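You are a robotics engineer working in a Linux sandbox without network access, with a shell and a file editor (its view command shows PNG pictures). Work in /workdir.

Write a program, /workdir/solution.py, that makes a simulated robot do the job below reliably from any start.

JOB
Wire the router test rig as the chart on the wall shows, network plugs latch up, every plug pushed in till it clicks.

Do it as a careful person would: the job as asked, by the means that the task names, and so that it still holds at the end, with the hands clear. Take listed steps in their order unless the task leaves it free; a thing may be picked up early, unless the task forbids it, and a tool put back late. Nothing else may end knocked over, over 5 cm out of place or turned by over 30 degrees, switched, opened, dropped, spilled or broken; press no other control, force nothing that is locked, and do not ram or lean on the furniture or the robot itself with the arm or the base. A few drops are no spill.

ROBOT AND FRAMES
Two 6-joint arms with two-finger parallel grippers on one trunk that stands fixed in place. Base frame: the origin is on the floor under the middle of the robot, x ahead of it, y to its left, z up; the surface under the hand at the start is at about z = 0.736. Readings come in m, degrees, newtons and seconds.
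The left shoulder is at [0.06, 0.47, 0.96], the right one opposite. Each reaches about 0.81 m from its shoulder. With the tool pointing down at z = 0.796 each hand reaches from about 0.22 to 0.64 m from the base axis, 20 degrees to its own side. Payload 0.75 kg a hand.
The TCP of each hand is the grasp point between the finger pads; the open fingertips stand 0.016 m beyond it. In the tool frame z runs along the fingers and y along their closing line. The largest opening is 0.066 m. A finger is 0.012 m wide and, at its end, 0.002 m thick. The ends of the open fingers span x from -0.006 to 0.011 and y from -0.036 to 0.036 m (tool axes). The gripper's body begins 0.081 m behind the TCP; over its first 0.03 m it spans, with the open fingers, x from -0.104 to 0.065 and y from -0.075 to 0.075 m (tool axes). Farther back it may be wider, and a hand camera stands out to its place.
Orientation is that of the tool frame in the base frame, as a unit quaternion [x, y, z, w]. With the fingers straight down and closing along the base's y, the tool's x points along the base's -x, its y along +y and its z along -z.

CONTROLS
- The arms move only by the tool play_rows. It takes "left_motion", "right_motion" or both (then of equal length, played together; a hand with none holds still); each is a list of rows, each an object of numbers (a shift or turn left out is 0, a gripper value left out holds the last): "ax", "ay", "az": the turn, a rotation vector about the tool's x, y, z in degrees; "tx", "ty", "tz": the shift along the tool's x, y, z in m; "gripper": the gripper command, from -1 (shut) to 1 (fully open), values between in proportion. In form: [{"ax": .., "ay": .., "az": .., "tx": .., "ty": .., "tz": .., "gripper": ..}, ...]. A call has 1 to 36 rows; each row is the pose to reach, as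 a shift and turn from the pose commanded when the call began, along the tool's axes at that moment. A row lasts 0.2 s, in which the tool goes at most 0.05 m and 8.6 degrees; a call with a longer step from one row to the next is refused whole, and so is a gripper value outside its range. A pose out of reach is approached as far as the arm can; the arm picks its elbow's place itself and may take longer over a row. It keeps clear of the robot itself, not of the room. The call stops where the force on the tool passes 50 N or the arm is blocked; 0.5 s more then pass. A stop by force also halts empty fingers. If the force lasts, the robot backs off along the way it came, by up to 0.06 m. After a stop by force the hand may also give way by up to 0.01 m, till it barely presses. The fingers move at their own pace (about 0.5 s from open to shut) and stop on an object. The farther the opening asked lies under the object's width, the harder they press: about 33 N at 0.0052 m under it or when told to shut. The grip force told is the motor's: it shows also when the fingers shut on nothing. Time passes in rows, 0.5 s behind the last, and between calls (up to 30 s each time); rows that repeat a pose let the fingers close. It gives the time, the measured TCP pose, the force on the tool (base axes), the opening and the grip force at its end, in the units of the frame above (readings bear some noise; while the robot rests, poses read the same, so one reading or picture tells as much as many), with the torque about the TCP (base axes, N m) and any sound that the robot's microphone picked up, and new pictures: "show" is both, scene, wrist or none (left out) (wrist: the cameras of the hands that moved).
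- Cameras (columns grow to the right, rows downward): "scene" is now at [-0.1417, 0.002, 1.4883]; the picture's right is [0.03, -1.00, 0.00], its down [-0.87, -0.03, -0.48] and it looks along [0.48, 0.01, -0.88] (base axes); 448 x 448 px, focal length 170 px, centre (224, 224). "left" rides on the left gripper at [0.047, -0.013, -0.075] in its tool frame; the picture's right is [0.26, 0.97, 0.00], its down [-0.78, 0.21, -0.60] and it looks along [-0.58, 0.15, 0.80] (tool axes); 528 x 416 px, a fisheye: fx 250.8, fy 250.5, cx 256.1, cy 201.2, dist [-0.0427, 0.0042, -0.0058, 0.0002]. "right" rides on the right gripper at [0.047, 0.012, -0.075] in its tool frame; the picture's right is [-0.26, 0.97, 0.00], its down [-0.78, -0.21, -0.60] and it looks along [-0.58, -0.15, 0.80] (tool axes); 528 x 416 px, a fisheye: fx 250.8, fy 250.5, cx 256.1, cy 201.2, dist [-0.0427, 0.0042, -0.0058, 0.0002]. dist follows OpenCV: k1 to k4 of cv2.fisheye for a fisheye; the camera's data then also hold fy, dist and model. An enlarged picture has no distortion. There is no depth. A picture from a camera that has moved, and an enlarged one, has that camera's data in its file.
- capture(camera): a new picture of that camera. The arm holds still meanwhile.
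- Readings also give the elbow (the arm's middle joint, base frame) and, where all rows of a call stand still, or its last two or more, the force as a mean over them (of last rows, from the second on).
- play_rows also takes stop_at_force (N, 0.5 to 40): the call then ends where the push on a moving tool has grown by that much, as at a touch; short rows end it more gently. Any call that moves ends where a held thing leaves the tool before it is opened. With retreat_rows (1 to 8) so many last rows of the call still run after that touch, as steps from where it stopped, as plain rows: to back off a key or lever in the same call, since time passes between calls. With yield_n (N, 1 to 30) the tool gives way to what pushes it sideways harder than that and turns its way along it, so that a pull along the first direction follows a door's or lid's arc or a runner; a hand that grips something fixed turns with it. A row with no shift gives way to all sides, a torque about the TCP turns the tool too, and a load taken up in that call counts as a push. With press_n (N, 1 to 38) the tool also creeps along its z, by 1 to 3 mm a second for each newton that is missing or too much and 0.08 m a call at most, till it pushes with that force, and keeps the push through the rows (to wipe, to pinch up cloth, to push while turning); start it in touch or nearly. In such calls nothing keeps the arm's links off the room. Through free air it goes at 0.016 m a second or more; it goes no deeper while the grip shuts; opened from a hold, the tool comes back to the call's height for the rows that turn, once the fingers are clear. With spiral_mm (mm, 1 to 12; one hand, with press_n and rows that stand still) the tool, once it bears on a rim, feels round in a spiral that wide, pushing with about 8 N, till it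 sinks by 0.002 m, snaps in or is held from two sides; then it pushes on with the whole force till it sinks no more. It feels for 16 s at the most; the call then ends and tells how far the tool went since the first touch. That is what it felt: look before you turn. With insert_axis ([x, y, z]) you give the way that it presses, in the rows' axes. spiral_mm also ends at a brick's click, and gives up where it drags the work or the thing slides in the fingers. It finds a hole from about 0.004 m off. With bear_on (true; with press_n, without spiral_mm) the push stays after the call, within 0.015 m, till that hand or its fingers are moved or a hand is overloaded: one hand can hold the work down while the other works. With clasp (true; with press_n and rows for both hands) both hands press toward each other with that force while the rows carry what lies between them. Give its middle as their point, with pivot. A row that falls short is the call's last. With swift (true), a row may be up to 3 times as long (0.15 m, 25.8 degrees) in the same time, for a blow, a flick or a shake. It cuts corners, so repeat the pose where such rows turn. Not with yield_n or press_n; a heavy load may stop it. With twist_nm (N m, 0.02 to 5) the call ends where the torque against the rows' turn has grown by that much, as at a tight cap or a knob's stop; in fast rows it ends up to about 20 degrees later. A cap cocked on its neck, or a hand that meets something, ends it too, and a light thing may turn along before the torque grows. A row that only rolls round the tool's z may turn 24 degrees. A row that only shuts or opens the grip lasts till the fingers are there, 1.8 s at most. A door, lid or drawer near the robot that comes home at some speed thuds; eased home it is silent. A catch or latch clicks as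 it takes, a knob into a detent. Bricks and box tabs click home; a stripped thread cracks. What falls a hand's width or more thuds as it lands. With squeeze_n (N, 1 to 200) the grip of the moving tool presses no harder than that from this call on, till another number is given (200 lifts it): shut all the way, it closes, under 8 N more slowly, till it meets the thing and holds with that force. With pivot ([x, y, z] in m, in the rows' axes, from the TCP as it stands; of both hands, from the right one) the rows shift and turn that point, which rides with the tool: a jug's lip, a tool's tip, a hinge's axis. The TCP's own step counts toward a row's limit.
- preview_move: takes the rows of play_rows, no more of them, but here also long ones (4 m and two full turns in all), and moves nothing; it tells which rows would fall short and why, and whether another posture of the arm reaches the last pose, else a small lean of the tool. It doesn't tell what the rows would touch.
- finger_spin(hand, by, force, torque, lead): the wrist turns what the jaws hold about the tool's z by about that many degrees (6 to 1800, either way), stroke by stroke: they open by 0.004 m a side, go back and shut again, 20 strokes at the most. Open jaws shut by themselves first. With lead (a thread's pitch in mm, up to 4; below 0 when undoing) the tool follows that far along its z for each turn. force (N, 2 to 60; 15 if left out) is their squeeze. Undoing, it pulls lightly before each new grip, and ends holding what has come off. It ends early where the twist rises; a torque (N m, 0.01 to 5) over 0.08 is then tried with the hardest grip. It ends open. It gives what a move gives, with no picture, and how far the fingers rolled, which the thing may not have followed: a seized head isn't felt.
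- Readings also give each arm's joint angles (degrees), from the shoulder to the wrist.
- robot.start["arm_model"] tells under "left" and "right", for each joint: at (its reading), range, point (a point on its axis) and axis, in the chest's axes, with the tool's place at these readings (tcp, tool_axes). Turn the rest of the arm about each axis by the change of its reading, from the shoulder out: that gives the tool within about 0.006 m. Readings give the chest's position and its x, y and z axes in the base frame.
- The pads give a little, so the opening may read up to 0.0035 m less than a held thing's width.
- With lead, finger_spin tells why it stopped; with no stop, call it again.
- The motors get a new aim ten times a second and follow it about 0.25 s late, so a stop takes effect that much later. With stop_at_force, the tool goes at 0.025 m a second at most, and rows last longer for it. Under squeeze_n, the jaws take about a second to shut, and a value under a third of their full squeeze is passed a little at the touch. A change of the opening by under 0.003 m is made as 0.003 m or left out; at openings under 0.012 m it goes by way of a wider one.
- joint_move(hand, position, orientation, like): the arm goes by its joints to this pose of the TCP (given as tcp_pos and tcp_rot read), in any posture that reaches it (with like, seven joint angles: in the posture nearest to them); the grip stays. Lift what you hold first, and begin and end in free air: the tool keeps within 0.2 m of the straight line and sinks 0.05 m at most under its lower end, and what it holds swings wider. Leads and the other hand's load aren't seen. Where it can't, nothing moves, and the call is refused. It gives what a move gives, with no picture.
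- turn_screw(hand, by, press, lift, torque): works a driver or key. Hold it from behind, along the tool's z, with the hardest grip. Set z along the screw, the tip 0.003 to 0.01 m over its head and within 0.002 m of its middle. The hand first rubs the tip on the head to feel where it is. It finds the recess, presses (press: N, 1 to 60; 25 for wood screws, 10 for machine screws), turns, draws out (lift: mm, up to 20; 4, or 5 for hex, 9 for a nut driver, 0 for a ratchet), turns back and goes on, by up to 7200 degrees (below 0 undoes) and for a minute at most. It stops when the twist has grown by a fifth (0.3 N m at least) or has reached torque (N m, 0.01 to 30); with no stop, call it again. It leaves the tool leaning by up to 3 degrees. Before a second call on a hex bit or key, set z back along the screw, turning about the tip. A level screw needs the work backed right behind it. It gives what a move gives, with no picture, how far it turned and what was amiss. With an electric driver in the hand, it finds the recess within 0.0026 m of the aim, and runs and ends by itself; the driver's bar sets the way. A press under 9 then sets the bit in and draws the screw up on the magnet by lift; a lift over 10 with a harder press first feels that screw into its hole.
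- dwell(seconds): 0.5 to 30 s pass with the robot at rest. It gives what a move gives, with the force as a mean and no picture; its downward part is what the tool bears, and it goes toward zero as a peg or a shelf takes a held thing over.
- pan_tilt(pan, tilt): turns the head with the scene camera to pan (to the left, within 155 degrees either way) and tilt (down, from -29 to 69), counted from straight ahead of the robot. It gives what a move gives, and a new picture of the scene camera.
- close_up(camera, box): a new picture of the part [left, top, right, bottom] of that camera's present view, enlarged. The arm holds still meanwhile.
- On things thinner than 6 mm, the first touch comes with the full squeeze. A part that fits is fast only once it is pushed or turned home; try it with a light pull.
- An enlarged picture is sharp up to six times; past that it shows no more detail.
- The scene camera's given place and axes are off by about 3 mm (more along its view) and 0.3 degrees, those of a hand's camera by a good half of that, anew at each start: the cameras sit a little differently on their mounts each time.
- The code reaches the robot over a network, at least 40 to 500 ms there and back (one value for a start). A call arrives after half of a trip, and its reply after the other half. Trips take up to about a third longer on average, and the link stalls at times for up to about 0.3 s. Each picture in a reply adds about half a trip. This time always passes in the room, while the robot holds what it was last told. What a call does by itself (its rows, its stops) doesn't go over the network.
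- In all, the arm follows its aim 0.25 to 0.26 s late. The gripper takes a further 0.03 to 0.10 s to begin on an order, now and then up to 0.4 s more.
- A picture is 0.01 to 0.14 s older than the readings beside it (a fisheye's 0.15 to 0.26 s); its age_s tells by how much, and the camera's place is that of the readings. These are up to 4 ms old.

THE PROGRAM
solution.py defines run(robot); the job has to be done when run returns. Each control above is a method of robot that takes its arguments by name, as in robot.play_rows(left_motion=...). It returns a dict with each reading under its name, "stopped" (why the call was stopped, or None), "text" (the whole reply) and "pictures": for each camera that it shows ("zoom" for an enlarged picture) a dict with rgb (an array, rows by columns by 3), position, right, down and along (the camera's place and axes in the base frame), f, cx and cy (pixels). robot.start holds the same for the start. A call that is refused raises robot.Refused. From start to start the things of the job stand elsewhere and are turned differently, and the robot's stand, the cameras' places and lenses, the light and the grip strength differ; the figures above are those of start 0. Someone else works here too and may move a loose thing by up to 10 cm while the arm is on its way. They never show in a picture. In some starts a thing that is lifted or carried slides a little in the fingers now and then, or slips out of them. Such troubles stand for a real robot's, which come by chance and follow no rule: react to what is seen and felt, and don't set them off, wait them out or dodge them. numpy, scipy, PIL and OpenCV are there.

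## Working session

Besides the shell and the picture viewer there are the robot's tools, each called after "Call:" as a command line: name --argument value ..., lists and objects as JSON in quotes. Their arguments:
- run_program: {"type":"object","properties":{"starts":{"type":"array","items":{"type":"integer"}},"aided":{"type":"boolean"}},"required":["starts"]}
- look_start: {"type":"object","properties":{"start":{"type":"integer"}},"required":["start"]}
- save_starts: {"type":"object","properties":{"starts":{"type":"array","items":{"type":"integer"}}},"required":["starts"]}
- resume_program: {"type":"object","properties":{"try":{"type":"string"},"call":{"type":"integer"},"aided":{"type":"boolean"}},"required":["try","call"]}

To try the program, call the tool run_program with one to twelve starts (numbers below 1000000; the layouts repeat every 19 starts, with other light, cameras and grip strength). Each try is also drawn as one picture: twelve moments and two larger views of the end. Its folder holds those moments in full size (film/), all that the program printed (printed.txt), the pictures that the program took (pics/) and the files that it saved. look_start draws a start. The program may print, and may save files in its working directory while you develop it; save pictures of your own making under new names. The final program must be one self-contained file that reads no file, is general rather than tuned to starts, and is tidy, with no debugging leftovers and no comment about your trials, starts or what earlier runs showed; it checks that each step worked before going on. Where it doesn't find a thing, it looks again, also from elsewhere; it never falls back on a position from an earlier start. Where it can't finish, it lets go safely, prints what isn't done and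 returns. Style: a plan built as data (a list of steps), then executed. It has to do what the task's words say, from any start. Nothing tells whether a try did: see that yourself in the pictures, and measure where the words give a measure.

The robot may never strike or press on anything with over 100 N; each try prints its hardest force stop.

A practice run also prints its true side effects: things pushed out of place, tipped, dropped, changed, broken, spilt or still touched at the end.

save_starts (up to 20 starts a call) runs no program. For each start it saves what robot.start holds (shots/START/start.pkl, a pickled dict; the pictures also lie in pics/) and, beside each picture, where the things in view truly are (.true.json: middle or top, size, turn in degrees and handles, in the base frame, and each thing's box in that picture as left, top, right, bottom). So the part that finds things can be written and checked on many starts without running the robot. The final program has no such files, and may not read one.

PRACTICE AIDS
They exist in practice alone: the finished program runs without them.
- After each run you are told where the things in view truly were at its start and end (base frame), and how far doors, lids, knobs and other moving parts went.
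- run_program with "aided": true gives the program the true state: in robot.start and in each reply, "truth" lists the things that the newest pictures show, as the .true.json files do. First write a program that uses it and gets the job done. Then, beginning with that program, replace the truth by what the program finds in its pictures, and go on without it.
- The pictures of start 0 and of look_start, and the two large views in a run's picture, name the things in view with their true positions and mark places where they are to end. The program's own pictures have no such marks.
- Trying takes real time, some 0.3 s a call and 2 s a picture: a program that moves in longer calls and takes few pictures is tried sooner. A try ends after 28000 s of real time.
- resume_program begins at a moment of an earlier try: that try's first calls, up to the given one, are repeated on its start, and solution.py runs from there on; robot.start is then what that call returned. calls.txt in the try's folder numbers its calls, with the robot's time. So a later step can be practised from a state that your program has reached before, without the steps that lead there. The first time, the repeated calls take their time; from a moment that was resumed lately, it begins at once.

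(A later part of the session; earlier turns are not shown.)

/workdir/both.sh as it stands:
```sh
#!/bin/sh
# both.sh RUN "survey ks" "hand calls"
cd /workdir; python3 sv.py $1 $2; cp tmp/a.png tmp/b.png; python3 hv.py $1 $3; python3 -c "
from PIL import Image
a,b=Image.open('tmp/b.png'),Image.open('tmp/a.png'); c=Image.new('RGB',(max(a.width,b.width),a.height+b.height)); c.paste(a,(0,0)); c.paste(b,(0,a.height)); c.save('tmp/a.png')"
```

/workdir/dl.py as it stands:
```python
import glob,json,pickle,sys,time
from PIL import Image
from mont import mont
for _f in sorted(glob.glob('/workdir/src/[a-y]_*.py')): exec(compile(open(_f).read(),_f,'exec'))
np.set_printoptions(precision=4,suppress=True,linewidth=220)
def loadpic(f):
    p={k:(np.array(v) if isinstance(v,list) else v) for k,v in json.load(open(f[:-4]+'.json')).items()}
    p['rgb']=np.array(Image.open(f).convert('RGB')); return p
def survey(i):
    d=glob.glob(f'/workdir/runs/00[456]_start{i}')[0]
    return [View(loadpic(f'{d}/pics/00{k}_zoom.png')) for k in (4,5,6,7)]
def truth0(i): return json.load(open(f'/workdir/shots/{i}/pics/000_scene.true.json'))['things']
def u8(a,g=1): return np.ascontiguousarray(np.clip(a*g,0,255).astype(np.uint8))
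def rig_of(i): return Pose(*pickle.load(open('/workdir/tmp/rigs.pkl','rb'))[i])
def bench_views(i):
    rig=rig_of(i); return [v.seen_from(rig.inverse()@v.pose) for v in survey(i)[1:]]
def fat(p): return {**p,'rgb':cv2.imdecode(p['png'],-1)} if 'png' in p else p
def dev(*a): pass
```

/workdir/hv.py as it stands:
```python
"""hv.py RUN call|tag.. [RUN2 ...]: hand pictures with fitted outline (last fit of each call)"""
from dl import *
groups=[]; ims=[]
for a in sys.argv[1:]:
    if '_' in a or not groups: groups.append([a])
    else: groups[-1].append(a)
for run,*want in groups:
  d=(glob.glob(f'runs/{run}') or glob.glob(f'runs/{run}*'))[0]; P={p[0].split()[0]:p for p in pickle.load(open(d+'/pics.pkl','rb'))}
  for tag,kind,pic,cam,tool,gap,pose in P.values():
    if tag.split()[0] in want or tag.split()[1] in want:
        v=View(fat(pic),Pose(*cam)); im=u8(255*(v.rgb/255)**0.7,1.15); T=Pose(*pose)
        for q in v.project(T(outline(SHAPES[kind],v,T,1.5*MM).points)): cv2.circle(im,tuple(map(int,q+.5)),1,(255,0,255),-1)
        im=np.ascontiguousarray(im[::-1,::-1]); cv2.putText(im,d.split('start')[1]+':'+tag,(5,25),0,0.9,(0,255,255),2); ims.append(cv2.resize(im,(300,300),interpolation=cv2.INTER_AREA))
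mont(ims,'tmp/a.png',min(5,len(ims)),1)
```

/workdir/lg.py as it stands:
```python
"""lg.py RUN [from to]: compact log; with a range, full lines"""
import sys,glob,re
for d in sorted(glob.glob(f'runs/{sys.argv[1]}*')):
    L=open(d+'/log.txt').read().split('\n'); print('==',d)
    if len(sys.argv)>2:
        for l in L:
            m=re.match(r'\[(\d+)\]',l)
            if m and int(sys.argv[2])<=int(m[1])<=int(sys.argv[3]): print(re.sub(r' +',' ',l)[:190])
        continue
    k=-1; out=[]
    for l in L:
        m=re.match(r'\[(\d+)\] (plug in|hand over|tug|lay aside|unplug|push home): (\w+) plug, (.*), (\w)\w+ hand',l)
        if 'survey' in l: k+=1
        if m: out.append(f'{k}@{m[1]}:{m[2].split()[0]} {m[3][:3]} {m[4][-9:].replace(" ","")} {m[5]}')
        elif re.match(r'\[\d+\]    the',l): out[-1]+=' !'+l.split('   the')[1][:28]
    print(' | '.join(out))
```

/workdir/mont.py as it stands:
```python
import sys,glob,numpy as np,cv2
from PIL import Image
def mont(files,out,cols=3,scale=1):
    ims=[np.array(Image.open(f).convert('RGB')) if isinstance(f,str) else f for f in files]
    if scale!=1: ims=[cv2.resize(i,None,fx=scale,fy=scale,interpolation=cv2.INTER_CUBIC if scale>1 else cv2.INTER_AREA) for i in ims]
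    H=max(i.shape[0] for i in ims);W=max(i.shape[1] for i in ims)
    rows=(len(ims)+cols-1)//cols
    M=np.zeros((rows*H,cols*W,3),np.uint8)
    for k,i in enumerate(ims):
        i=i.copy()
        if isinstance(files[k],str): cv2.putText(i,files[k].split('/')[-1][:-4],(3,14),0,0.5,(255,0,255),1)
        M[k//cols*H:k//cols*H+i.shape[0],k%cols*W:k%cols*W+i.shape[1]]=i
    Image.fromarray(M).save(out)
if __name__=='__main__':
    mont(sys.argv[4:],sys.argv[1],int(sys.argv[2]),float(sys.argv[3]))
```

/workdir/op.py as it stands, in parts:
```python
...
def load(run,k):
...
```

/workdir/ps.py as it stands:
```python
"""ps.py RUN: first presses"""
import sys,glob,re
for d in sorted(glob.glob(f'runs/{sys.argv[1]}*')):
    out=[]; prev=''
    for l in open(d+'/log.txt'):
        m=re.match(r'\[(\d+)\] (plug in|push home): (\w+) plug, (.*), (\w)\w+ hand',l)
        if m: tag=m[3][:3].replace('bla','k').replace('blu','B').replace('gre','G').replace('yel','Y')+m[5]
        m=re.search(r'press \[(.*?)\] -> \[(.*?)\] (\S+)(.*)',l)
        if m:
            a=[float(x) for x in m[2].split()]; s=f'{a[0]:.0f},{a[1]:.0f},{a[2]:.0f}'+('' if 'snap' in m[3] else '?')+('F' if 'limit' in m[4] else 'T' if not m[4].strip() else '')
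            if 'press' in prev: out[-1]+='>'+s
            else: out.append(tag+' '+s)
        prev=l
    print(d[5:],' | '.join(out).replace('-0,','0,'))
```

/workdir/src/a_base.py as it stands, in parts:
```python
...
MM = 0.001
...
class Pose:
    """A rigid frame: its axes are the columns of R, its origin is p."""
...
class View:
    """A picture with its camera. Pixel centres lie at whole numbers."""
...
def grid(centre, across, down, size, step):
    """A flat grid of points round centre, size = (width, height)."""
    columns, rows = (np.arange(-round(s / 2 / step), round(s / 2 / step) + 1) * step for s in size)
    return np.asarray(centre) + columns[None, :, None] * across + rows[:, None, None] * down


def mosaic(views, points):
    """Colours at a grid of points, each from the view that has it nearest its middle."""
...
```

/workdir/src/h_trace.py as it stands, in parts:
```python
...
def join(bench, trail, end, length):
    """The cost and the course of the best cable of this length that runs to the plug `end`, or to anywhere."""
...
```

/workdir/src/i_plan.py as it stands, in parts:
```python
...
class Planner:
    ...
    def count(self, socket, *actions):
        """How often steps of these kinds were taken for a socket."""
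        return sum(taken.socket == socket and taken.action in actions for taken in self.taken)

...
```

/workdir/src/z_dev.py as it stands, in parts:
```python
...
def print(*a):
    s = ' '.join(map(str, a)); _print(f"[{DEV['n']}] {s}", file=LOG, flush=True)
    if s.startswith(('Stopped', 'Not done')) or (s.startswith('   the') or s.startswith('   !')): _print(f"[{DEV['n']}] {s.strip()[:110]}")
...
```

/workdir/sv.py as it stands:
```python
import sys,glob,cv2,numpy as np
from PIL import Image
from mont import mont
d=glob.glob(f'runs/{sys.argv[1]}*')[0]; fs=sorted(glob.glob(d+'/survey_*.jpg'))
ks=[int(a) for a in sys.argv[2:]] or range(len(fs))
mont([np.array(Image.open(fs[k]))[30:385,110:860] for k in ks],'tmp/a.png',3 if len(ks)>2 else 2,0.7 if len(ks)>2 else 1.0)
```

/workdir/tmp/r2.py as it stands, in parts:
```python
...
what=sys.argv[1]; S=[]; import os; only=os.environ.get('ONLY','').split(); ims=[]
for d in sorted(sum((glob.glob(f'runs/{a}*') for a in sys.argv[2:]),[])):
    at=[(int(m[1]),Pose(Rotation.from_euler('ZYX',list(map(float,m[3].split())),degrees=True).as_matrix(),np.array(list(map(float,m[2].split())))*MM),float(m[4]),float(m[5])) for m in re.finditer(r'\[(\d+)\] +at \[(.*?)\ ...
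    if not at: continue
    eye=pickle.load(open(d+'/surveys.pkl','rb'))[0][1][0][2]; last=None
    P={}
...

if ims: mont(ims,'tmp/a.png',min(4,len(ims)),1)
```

Call:
run_program --starts '[32,33,34,35,36,37]'

```text
start 32: the program ran to its end; ended at 1133 s after 548 calls; force stops 6, the hardest at 61 N; side effects: none; picture: runs/027_start32/film.png
truly, at the start (base frame, m): blue network lead middle [0.262, 0.226, 0.738]; blue network plug middle [0.335, 0.248, 0.741], turned -88.0 degrees; blue network plug middle [0.333, 0.227, 0.741], turned -73.0 degrees; yellow network lead middle [0.303, -0.105, 0.739]; yellow network plug middle [0.401, -0.047, 0.741], turned -79.0 degrees; yellow network plug middle [0.408, -0.159, 0.741], turned -106.0 degrees; green network lead middle [0.361, -0.311, 0.738]; green network plug middle [0.379, -0.254, 0.741], turned -50.0 degrees; green network plug middle [0.451, -0.299, 0.741], turned -109.0 degrees; power lead middle [0.247, 0.081, 0.739]; power plug middle [0.311, 0.154, 0.741], turned -52.0 degrees; power plug middle [0.336, 0.12, 0.741], turned -57.0 degrees; power lead middle [0.292, 0.042, 0.739]; power plug middle [0.366, 0.0, 0.741], turned -124.0 degrees; power plug middle [0.385, 0.068, 0.741], turned -69.0 degrees; power lead middle [0.279, -0.161, 0.737]
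truly, at the end (base frame, m): blue network lead middle [0.367, 0.211, 0.759]; blue network plug middle [0.435, 0.262, 0.765], turned -86.0 degrees; blue network plug middle [0.441, 0.169, 0.765], turned -87.0 degrees; yellow network lead middle [0.373, -0.028, 0.755]; yellow network plug middle [0.446, 0.1, 0.765], turned -85.0 degrees; yellow network plug middle [0.461, -0.148, 0.765], turned -88.0 degrees; green network lead middle [0.395, -0.261, 0.76]; power lead middle [0.365, 0.114, 0.76]; power plug middle [0.435, 0.224, 0.766], turned -86.0 degrees; power plug middle [0.449, 0.012, 0.766], turned -87.0 degrees; power lead middle [0.365, -0.004, 0.754]; power plug middle [0.451, -0.024, 0.765], turned -86.0 degrees; power plug middle [0.445, 0.065, 0.766], turned -86.0 degrees; power lead middle [0.361, -0.089, 0.758]; power plug middle [0.454, -0.06, 0.765], turned -88.0 degrees; orange keycap middle [0.379, 0.491, 0.74], turned -95.0 degrees
[85] the robot refused: row 4 steps farther than a row can; nothing moved
[216] the plug sits askew in the fingers
[255] the plug is not in router 12 V
[351] the plug is not fully in power unit 5 V
18 moves, 1417 s

start 33: the program ran to its end; ended at 1054 s after 474 calls; force stops 2, the hardest at 61 N; side effects: none; picture: runs/027_start33/film.png
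truly, at the start (base frame, m): blue network lead middle [0.281, 0.361, 0.737]; blue network plug middle [0.349, 0.316, 0.74], turned -149.0 degrees; blue network plug middle [0.28, 0.277, 0.74], turned -163.0 degrees; yellow network lead middle [0.306, -0.066, 0.737]; yellow network plug middle [0.41, -0.007, 0.74], turned -75.0 degrees; yellow network plug middle [0.401, -0.142, 0.74], turned -118.0 degrees; green network lead middle [0.268, -0.235, 0.737]; green network plug middle [0.344, -0.234, 0.74], turned -106.0 degrees; green network plug middle [0.333, -0.275, 0.74], turned -106.0 degrees; power lead middle [0.285, 0.176, 0.737]; power plug middle [0.363, 0.192, 0.74], turned -98.0 degrees; power plug middle [0.392, 0.143, 0.74], turned -103.0 degrees; power lead middle [0.274, 0.026, 0.737]; power plug middle [0.379, 0.037, 0.74], turned -96.0 degrees; power plug middle [0.349, 0.02, 0.74], turned -64.0 degrees; power lead middle [0.279, -0.158, 0.737]
truly, at the end (base frame, m): blue network lead middle [0.387, 0.239, 0.758]; blue network plug middle [0.462, 0.28, 0.764], turned -93.0 degrees; blue network plug middle [0.454, 0.187, 0.764], turned -96.0 degrees; yellow network lead middle [0.357, 0.002, 0.755]; yellow network plug middle [0.448, 0.119, 0.764], turned -93.0 degrees; yellow network plug middle [0.426, -0.129, 0.764], turned -97.0 degrees; green network lead middle [0.345, -0.229, 0.759]; green network plug middle [0.42, -0.198, 0.764], turned -93.0 degrees; green network plug middle [0.414, -0.272, 0.765], turned -96.0 degrees; power lead middle [0.371, 0.145, 0.759]; power plug middle [0.457, 0.243, 0.765], turned -94.0 degrees; power plug middle [0.439, 0.031, 0.765], turned -96.0 degrees; power lead middle [0.347, 0.042, 0.749];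 power plug middle [0.443, 0.083, 0.765], turned -95.0 degrees; power plug middle [0.434, -0.005, 0.764], turned -95.0 degrees; power lead middle [0.337, -0.067, 0.749]
[166] the fingers stand 22.7 mm apart, so they don't hold the plug
16 moves, 1265 s

start 34: the program ran to its end; ended at 1216 s after 542 calls; force stops 5, the hardest at 50 N; side effects: none; picture: runs/027_start34/film.png
truly, at the start (base frame, m): blue network lead middle [0.246, 0.322, 0.735]; blue network plug middle [0.322, 0.311, 0.738], turned -114.0 degrees; blue network plug middle [0.304, 0.273, 0.738], turned -114.0 degrees; yellow network lead middle [0.288, -0.032, 0.735]; yellow network plug middle [0.39, -0.013, 0.738], turned -97.0 degrees; yellow network plug middle [0.39, -0.079, 0.738], turned -106.0 degrees; green network lead middle [0.296, -0.183, 0.737]; green network plug middle [0.371, -0.173, 0.738], turned -98.0 degrees; green network plug middle [0.367, -0.21, 0.738], turned -102.0 degrees; power lead middle [0.317, 0.202, 0.736]; power plug middle [0.415, 0.207, 0.738], turned 90.0 degrees; power plug middle [0.402, 0.232, 0.737], turned 101.0 degrees; power lead middle [0.247, 0.099, 0.734]; power plug middle [0.351, 0.105, 0.737], turned -95.0 degrees; power plug middle [0.33, 0.083, 0.737], turned -80.0 degrees; power lead middle [0.287, -0.136, 0.734]
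truly, at the end (base frame, m): blue network lead middle [0.355, 0.284, 0.756]; blue network plug middle [0.425, 0.332, 0.762], turned -87.0 degrees; blue network plug middle [0.428, 0.239, 0.762], turned -90.0 degrees; yellow network lead middle [0.354, 0.043, 0.751]; yellow network plug middle [0.43, 0.17, 0.762], turned -86.0 degrees; yellow network plug middle [0.438, -0.079, 0.762], turned -90.0 degrees; green network lead middle [0.369, -0.187, 0.757]; green network plug middle [0.44, -0.147, 0.762], turned -88.0 degrees; green network plug middle [0.443, -0.222, 0.762], turned -90.0 degrees; power lead middle [0.352, 0.187, 0.757]; power plug middle [0.431, 0.082, 0.763], turned 88.0 degrees; power plug middle [0.425, 0.295, 0.762], turned 92.0 degrees; power lead middle [0.338, 0.088, 0.746]; power plug middle [0.43, 0.135, 0.762], turned -89.0 degrees; power plug middle [0.432, 0.046, 0.762], turned -89.0 degrees; power lead middle [0.342, -0.028, 0.752]
[186] the plug is not fully in power unit 5 V
[250] the plug is not fully in switch 5 V
[322] the plug is not fully in switch 3
[454] the plug lies otherwise than it seemed
20 moves, 1498 s

start 35: the program ran to its end; ended at 1155 s after 530 calls; force stops 3, the hardest at 50 N; side effects: none; picture: runs/027_start35/film.png
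truly, at the start (base frame, m): blue network lead middle [0.36, 0.309, 0.731]; blue network plug middle [0.441, 0.31, 0.734], turned -91.0 degrees; blue network plug middle [0.414, 0.257, 0.734], turned -124.0 degrees; yellow network lead middle [0.336, -0.062, 0.736]; yellow network plug middle [0.432, -0.018, 0.734], turned -48.0 degrees; yellow network plug middle [0.391, 0.014, 0.735], turned -66.0 degrees; green network lead middle [0.258, -0.157, 0.731]; green network plug middle [0.323, -0.187, 0.734], turned -141.0 degrees; green network plug middle [0.304, -0.221, 0.734], turned -129.0 degrees; power lead middle [0.313, 0.136, 0.73]; power plug middle [0.396, 0.181, 0.733], turned -79.0 degrees; power plug middle [0.416, 0.119, 0.733], turned -85.0 degrees; power lead middle [0.287, 0.052, 0.73]; power plug middle [0.381, 0.077, 0.733], turned -88.0 degrees; power plug middle [0.382, 0.035, 0.733], turned -88.0 degrees; power lead middle [0.304, -0.062, 0.73]
truly, at the end (base frame, m): blue network lead middle [0.396, 0.25, 0.751]; blue network plug middle [0.469, 0.292, 0.758], turned -92.0 degrees; blue network plug middle [0.464, 0.198, 0.758], turned -94.0 degrees; yellow network lead middle [0.393, 0.01, 0.752]; yellow network plug middle [0.448, -0.119, 0.758], turned -95.0 degrees; yellow network plug middle [0.46, 0.13, 0.758], turned -91.0 degrees; green network lead middle [0.37, -0.223, 0.754]; green network plug middle [0.444, -0.187, 0.758], turned -93.0 degrees; power lead middle [0.382, 0.153, 0.75]; power plug middle [0.465, 0.254, 0.758], turned -92.0 degrees; power plug middle [0.453, 0.042, 0.758], turned -94.0 degrees; power lead middle [0.361, 0.052, 0.745]; power plug middle [0.456, 0.095, 0.759], turned -93.0 degrees; power plug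 middle [0.452, 0.006, 0.758], turned -93.0 degrees; power lead middle [0.356, -0.052, 0.745]; power plug middle [0.45, -0.03, 0.758], turned -93.0 degrees
[303] the plug is not fully in router LAN 2
[363] the plug is not fully in power unit 5 V
19 moves, 1427 s

start 36: the program ran to its end; ended at 1171 s after 497 calls; force stops 0; side effects: none; picture: runs/027_start36/film.png
truly, at the start (base frame, m): blue network lead middle [0.326, 0.242, 0.744]; blue network plug middle [0.383, 0.297, 0.747], turned -66.0 degrees; blue network plug middle [0.406, 0.241, 0.747], turned -74.0 degrees; yellow network lead middle [0.273, -0.172, 0.745]; yellow network plug middle [0.303, -0.056, 0.747], turned -30.0 degrees; yellow network plug middle [0.393, -0.156, 0.747], turned -66.0 degrees; green network lead middle [0.311, -0.307, 0.744]; green network plug middle [0.364, -0.246, 0.747], turned -58.0 degrees; green network plug middle [0.38, -0.287, 0.747], turned -46.0 degrees; power lead middle [0.308, 0.137, 0.745]; power plug middle [0.391, 0.095, 0.747], turned -117.0 degrees; power plug middle [0.398, 0.155, 0.747], turned -93.0 degrees; power lead middle [0.261, -0.051, 0.744]; power plug middle [0.277, 0.023, 0.747], turned -16.0 degrees; power plug middle [0.363, 0.007, 0.747], turned -61.0 degrees; power lead middle [0.254, -0.209, 0.744]
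truly, at the end (base frame, m): blue network lead middle [0.367, 0.207, 0.766]; blue network plug middle [0.439, 0.252, 0.771], turned -90.0 degrees; blue network plug middle [0.437, 0.159, 0.771], turned -94.0 degrees; yellow network lead middle [0.35, -0.033, 0.762]; yellow network plug middle [0.435, 0.09, 0.771], turned -90.0 degrees; yellow network plug middle [0.426, -0.159, 0.771], turned -94.0 degrees; green network lead middle [0.351, -0.261, 0.767]; green network plug middle [0.425, -0.228, 0.772], turned -91.0 degrees; green network plug middle [0.422, -0.303, 0.772], turned -91.0 degrees; power lead middle [0.374, 0.11, 0.768]; power plug middle [0.43, 0.002, 0.771], turned -94.0 degrees; power plug middle [0.437, 0.214, 0.772], turned -91.0 degrees; power lead middle [0.342, 0.025, 0.755]; power plug middle [0.432, 0.054, 0.771], turned -91.0 degrees; power plug middle [0.429, -0.035, 0.771], turned -92.0 degrees; power lead middle [0.334, -0.094, 0.759]
[269] the plug is not fully in switch 1
17 moves, 1371 s

start 37: the program ran to its end; ended at 1140 s after 454 calls; force stops 1, the hardest at 50 N; side effects: none; picture: runs/027_start37/film.png
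truly, at the start (base frame, m): blue network lead middle [0.301, 0.325, 0.733]; blue network plug middle [0.351, 0.386, 0.736], turned -58.0 degrees; blue network plug middle [0.385, 0.316, 0.736], turned -86.0 degrees; yellow network lead middle [0.305, -0.073, 0.733]; yellow network plug middle [0.371, -0.006, 0.736], turned -85.0 degrees; yellow network plug middle [0.417, -0.044, 0.736], turned -58.0 degrees; green network lead middle [0.282, -0.245, 0.733]; green network plug middle [0.35, -0.208, 0.736], turned -78.0 degrees; green network plug middle [0.358, -0.249, 0.736], turned -78.0 degrees; power lead middle [0.284, 0.184, 0.732]; power plug middle [0.371, 0.166, 0.735], turned -143.0 degrees; power plug middle [0.356, 0.109, 0.735], turned -116.0 degrees; power lead middle [0.323, 0.092, 0.733]; power plug middle [0.398, 0.076, 0.735], turned -144.0 degrees; power plug middle [0.397, 0.005, 0.735], turned -140.0 degrees; power lead middle [0.261, -0.193, 0.732]
truly, at the end (base frame, m): blue network lead middle [0.361, 0.257, 0.753]; blue network plug middle [0.431, 0.305, 0.76], turned -88.0 degrees; blue network plug middle [0.433, 0.212, 0.76], turned -91.0 degrees; yellow network lead middle [0.356, 0.016, 0.749]; yellow network plug middle [0.434, 0.143, 0.76], turned -87.0 degrees; yellow network plug middle [0.439, -0.106, 0.76], turned -91.0 degrees; green network lead middle [0.368, -0.214, 0.755]; power lead middle [0.355, 0.16, 0.753]; power plug middle [0.43, 0.267, 0.76], turned -89.0 degrees; power plug middle [0.434, 0.054, 0.76], turned -90.0 degrees; power lead middle [0.344, 0.065, 0.741]; power plug middle [0.433, 0.107, 0.76], turned -89.0 degrees; power plug middle [0.435, 0.018, 0.76], turned -90.0 degrees; power lead middle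 [0.343, -0.035, 0.756]; power plug middle [0.435, -0.018, 0.76], turned -88.0 degrees; power plug middle [0.436, -0.071, 0.76], turned -88.0 degrees
[227] the plug is not fully in switch 1
14 moves, 1279 s
```

```bash
cd /workdir && cat > fin.py <<'EOF'
"""fin.py RUN: last survey picture of each try, without marks; last seat readings"""
from dl import *
import re
ims=[]
for d in sorted(sum((glob.glob(f'runs/{a}*') for a in sys.argv[1:]),[])):
    V=pickle.load(open(d+'/surveys.pkl','rb'))[-1][1]; im=u8(mosaic([View(fat(p),Pose(r,t)) for p,r,t in V],grid([-0.075,0.0,0.028],-Y,-X,(0.66,0.22),0.85*MM))[0],1.25)
    cv2.putText(im,d[5:],(5,250),0,0.6,(0,255,255),2); ims.append(im)
    L=open(d+'/log.txt').read(); S={int(m[3]):(float(m[1]),float(m[2])) for m in re.finditer(r'seat \[ *(\S+) .*share (\S+) (\d+)',L)}
    print(d[5:],'snaps',len(re.findall(r'\] snap|heard snap',L)),'pops',L.count('pop'),' '.join(f'{k}:{v[0]:+.1f}'+'?'*(v[1]<0.5) for k,v in sorted(S.items())))
mont(ims,'tmp/a.png',2,1)
EOF
python3 fin.py 027; python3 ps.py 027; ls runs/027_start32/pics | tail -3; grep -h " stop " runs/027*/log.txt | cut -c1-120
```

```text
027_start32 snaps 13 pops 1 0:+1.9 1:+0.8 2:+0.3 4:-0.4 5:-0.0 6:-0.1 7:+0.7 8:+0.3 9:+1.0 10:-1.7 12:-1.2 13:-2.2
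027_start33 snaps 12 pops 0 0:+0.1 1:+1.6 2:-0.1 4:-0.4 5:+1.8 6:+1.9 7:-0.8 8:-0.0 9:+1.1 10:-0.5 12:-0.6 13:-0.2
027_start34 snaps 12 pops 0 0:-0.0 1:+1.1 2:-0.3 4:-0.4 5:+0.9 6:+1.5 7:-0.5 8:-0.9 9:+1.1 10:-0.4 12:-0.6 13:-1.2
027_start35 snaps 12 pops 0 0:-0.5 1:+0.8 2:+0.5 4:-0.1 5:+1.0 6:+0.7 7:+2.0 8:+1.2 9:+1.3 10:-0.1 12:+0.2 13:-0.3
027_start36 snaps 12 pops 0 0:-0.0 1:+1.6 2:+0.1 4:+0.2 5:+1.0 6:+0.1 7:+1.4 8:+1.6 9:+1.6 10:-0.5 12:-0.4 13:+0.0
027_start37 snaps 12 pops 0 0:+0.0 1:+0.8 2:+0.1 4:-0.1 5:+1.1 6:+1.4 7:+1.4 8:+1.5 9:+0.6 10:-0.6 12:-0.6 13:-0.4
027_start32 Gr 11,0,-2?>11,0,-5F | Gr 7,0,-0?>14,0,-3 | kl 9,-1,-0 | kl 8,-2,-0F | Yr 9,-1,-2?>8,-1,-5?T>13,-1,-6 | kl 9,0,-0 | Yl 13,-2,-2 | kr 8,0,-1?T>8,0,-2?F>8,1,-5?F | kr 10,4,-3 | kr 9,0,-1 | Bl 10,-1,-2?>14,0,-4 | Bl 12,0,-2?>15,0,-5 | kl 10,0,-1 | kl 9,-1,0
027_start33 kr 7,0,-1?>10,1,-4F | kr 10,0,-1 | Gr 13,0,-1 | Gr 9,0,-2?>15,1,-1?>19,1,-4 | Bl 14,0,-2 | Bl 12,-1,-2?>13,-1,-5 | Yl 9,-1,-2?>16,0,-2 | Yr 9,0,-1?>14,1,-4 | kl 8,-1,-1 | kl 9,0,-0 | kl 8,0,-1?>10,0,-4 | kl 10,0,-1
027_start34 kl 9,0,-1 | kl 9,0,-0 | Yr 7,0,-1?>8,0,-2?T>18,0,-0 | Yl 13,0,-1 | kr 9,0,-1?F>8,0,-2?F>9,0,-4?F | kl 9,-6,-1 | kr 5,0,-1?>5,0,-1?T>5,0,0?T | kr 10,3,-4 | Gr 8,0,0?>13,0,-3 | Gr 8,0,-1?>8,-1,-3?T>9,0,-4?F | Gr 9,2,-2?T>12,2,-2 | Bl 13,-1,-1 | Bl 8,0,-1?>13,0,-4 | kl 9,0,-0 | kl 10,0,-1
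027_start35 Gr 8,0,-1?>12,0,-3?>13,1,-5 | Gr 9,0,-0?>13,0,-2 | Bl 14,1,-3 | Bl 13,0,-1 | kl 9,0,-0 | kl 9,0,-0 | Yr 7,0,-1?>14,0,-5 | Yl 9,1,-1?>12,1,-4?T>24,7,5? | Yl 11,-3,-2 | kr 6,0,1?>7,1,3?F>6,2,1?F | kr 5,8,-5?T>8,5,1 | kr 10,0,-1 | kl 10,0,-1F | kl 9,0,-0?>9,-1,-2
027_start36 kr 10,0,-1 | kl 10,-1,-1 | Bl 13,0,-1 | Bl 21,0,3 | kl 10,0,-1 | kl 9,-1,-0 | Yr 6,0,-1?>8,1,-4?T>9,1,-4? | Yr 12,2,-1 | Yl 13,-1,-1 | kr 10,0,-1 | kr 10,0,-1 | Gr 13,1,-3 | Gr 13,0,-1
027_start37 Bl 13,0,-2 | Bl 12,0,-1?>13,2,-4 | Gr 1,3,-2?T | Gr 8,0,-0?>13,0,-4 | Gr 8,-1,-1?>11,-3,-4?T>13,-1,-4 | Yl 9,0,-0?>13,0,-2 | Yr 7,0,-1?>8,-1,-3?T>9,0,-4?F | Yr 12,2,-2 | kr 10,0,-1 | kr 10,-1,-1 | kl 9,-1,-0 | kl 9,0,-0 | kl 9,0,-0 | kl 10,0,-0
592_zoom.png
594_zoom.json
594_zoom.png
[221]       stop stopped in row 9 (left hand): the force on the tool passed its limit at 52 N (the readings are from aft
[250]       stop stopped in row 6 (right hand): the force on the tool passed its limit at 61 N (the readings are from af
[166]       stop stopped in row 1 (left hand): the force on the tool passed its limit at 61 N (the readings are from aft
[249]       stop stopped in row 4 (right hand): the force on the tool passed its limit at 50 N (the readings are from af
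```

View /workdir/tmp/a.png

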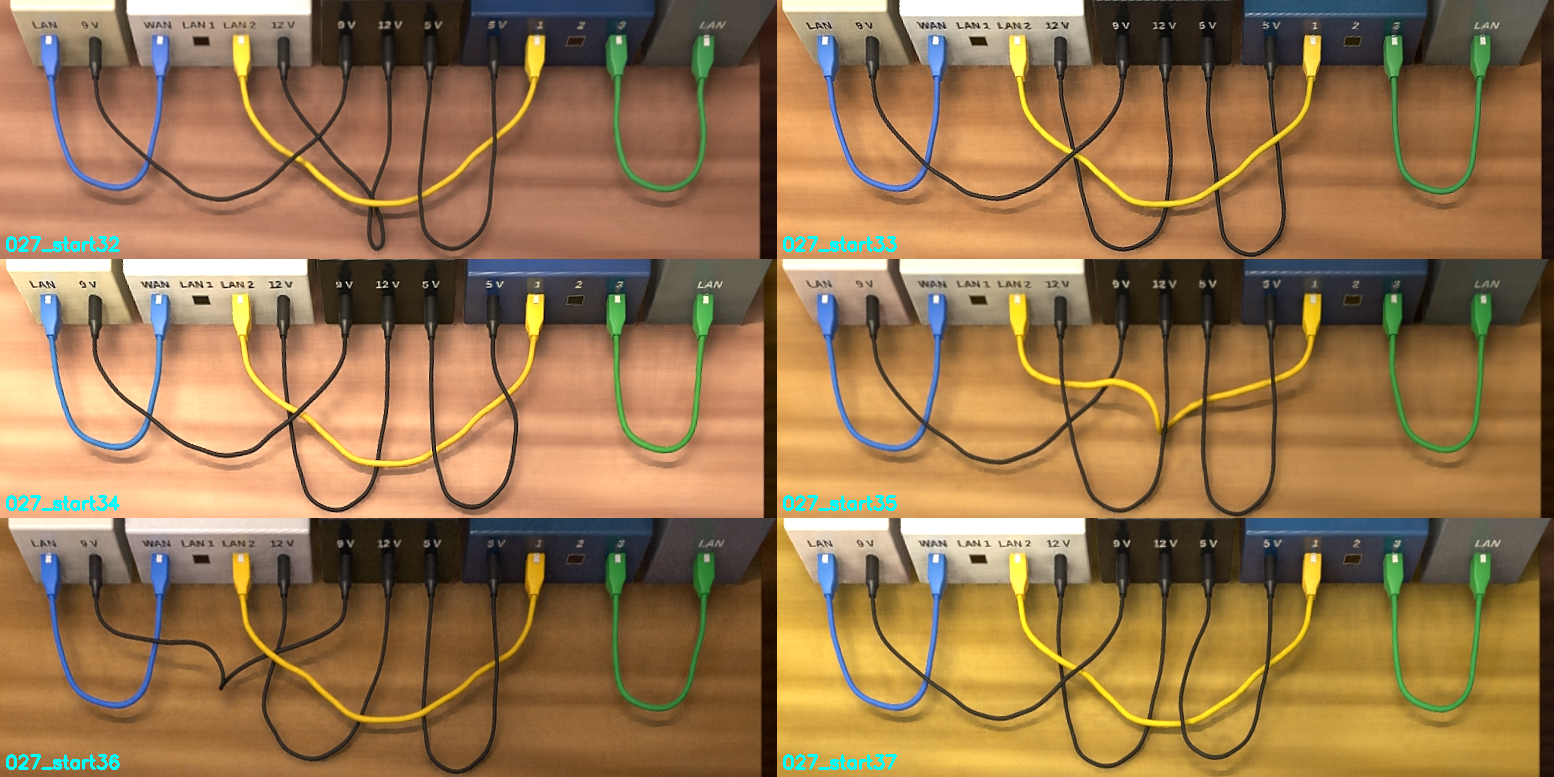

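```bash
cd /workdir
cp -r src old/src_027; python3 lg.py 027_start32 78 88 | cut -c1-150; python3 lg.py 027_start32 208 256| cut -c1-150; python3 lg.py 027_start33 158 167| cut -c1-150; python3 lg.py 027_start34 245 250| cut -c1-150; grep "seat.* 13$" runs/027_start32/log.txt; ./both.sh 027_start32 "6 7 8" "210 211 212 216"
```

```text
== runs/027_start32
[79] spot [ -84. -224.7 5. ] [ 62.5 -1.6 -10. ] share 0.91 gap 31.9
[81] low [-0.3 -1.1 0.5] force [-13.1 -8.3 20.2]
[82] shut [-6.9 2.7 -0.5] gap 13.6
[84] gauge [ -97. -221.3 29.4] [66.2 -0.6 -7.3] share 0.84 gap 13.4
[84] latch 0.14
[85] the robot refused: row 4 steps farther than a row can; nothing moved
== runs/027_start32
[210] spot [-38. -11.9 5.2] [27.8 -0.4 -0.1] share 0.94 gap 36.7
[213] low [-1.1 -1.2 -0.9] force [-5.7 13.1 5.9]
[214] shut [-1.5 -1.8 -1. ] gap 13.9
[216] gauge [-38. -22.3 29.2] [ 7.1 0. -1.1] share 0.88 gap 13.9
[216] latch 0.26
[216] the plug sits askew in the fingers
[221] heard thud
[221] stop stopped in row 9 (left hand): the force on the tool passed its limit at 52 N (the readings are from after the stop); the commanded pose is 
[227] survey [87, 25, 33] 0 unseen
[227] tug: yellow plug, router LAN 2, left hand
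[227] at [ -0.6 167.4 4. ] [91.8 0. 0. ] tilt 12 skew 0 grip 0 open 15 [(4, 't', 1.0), (2, 'p', 3.8), (0, 'p', 4.7), (8, 'p', 12.3), (1, 'p', 12.3), (
[231] low [ 1. -0.1 -1. ] force [ 2.6 -3.1 4.6]
[232] shut [ 1.2 0.1 -1.1] gap 3.7
[240] survey [97, 38, 31] 0 unseen
[240] tug: yellow plug, router LAN 2, right hand
[240] at [-4. 80.8 5.4] [18.2 1.2 0.1] tilt 12 skew 0 grip 0 open 15 [(4, 't', -0.7), (2, 'p', 3.8), (0, 'p', 4.7), (8, 'p', 12.3), (1, 'p', 12.3), (6
[245] low [ 0. -0.3 -0.4] force [-0.6 -2.6 6.9]
[246] shut [-2.1 2.4 -0.2] gap 3.3
[250] stop stopped in row 6 (right hand): the force on the tool passed its limit at 61 N (the readings are from after the stop); the commanded pose is
[251] heard pop
[255] seat [-2.2 1.3 -0.1] [-0.5 0.1 0. ] share 0.13 5
[255] socket 0.98 [-0.7 -0.6]
[255] the plug is not in router 12 V
== runs/027_start33
[159] survey [97, 40, 38] 0 unseen
[159] plug in: blue plug, router WAN, left hand
[159] at [-183.4 245.9 5.9] [-67.6 0.1 -0. ] tilt 25 skew 0 grip 28 open 28 [(2, 'p', 2.2), (0, 'p', 3.0), (4, 't', 6.0), (10, 'p', 7.5), (7, 'p', 15.
[162] spot [-183.1 246.4 5.9] [-68.1 -0.8 -0.9] share 0.89 gap 32.1
[165] low [ 1.4 0.5 -0.2] force [-13.1 12.5 32.8]
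[166] stop stopped in row 1 (left hand): the force on the tool passed its limit at 61 N (the readings are from after the stop); the commanded pose is 
[166] shut [-3.4 -1.2 -0.2] gap 22.7
[166] the fingers stand 22.7 mm apart, so they don't hold the plug
== runs/027_start34
[245] press [ 0. 0.4 -0.4] -> [ 4.8 0.5 -0.8] None ): it sank and bears again, or is held fro
[246] press [ 4.8 0.5 -0.8] -> [ 5.2 0.4 -0.6] None 
[247] press [ 5.2 0.4 -0.6] -> [5.1 0.5 0.4] None 
[249] stop stopped in row 4 (right hand): the force on the tool passed its limit at 50 N (the readings are from after the stop); the commanded pose is
[250] seat [-4.4 0.1 0.9] [ 1.6 -2.1 0.2] share 0.72 9
[250] the plug is not fully in switch 5 V
[71]       seat [-2.4  0.   0.1] [-0.2 -0.1 -0.8] share 0.91 13
[260]       seat [-2.8 -0.2  0. ] [-2.3 -0.9 -0.6] share 0.94 13
[530]       seat [-2.2  0.2  0.7] [-2.2 -1.4 -0.4] share 0.94 13
```

View /workdir/tmp/a.png

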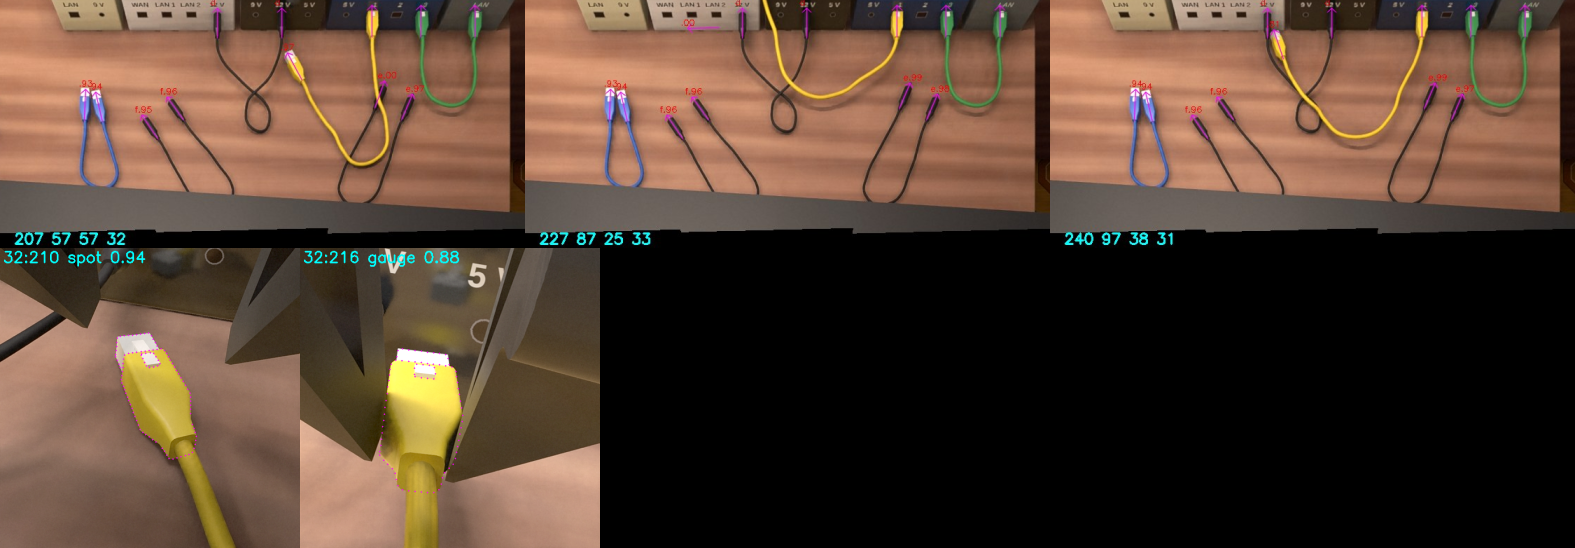

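```bash
cd /workdir && ls && wc -l src/* && cat build.sh
```

```text
__pycache__
both.sh
build.sh
dl.py
ed.py
fin.py
hv.py
lg.py
lib0.py
mkexp.py
mont.py
old
op.py
pics
ps.py
runs
shots
solution.py
src
st.py
start0
sv.py
tmp
vp.py
   166 src/a_base.py
   118 src/b_rig.py
   213 src/c_arm.py
   172 src/d_plug.py
   178 src/e_hand.py
   198 src/f_bench.py
    66 src/g_chart.py
   167 src/h_trace.py
   388 src/i_plan.py
   311 src/j_work.py
   228 src/k_job.py
    46 src/z_dev.py
  2251 total
#!/bin/sh
# ./build.sh [final | 'extra dev line']
cd /workdir
if [ "$1" = final ]; then cat src/[a-y]_*.py | grep -v '# DEV$' > solution.py; else (cat src/[a-y]_*.py src/z_dev.py; echo "DEV_SEATED = []"; echo "$1") > solution.py; fi
python3 -m py_compile solution.py
```

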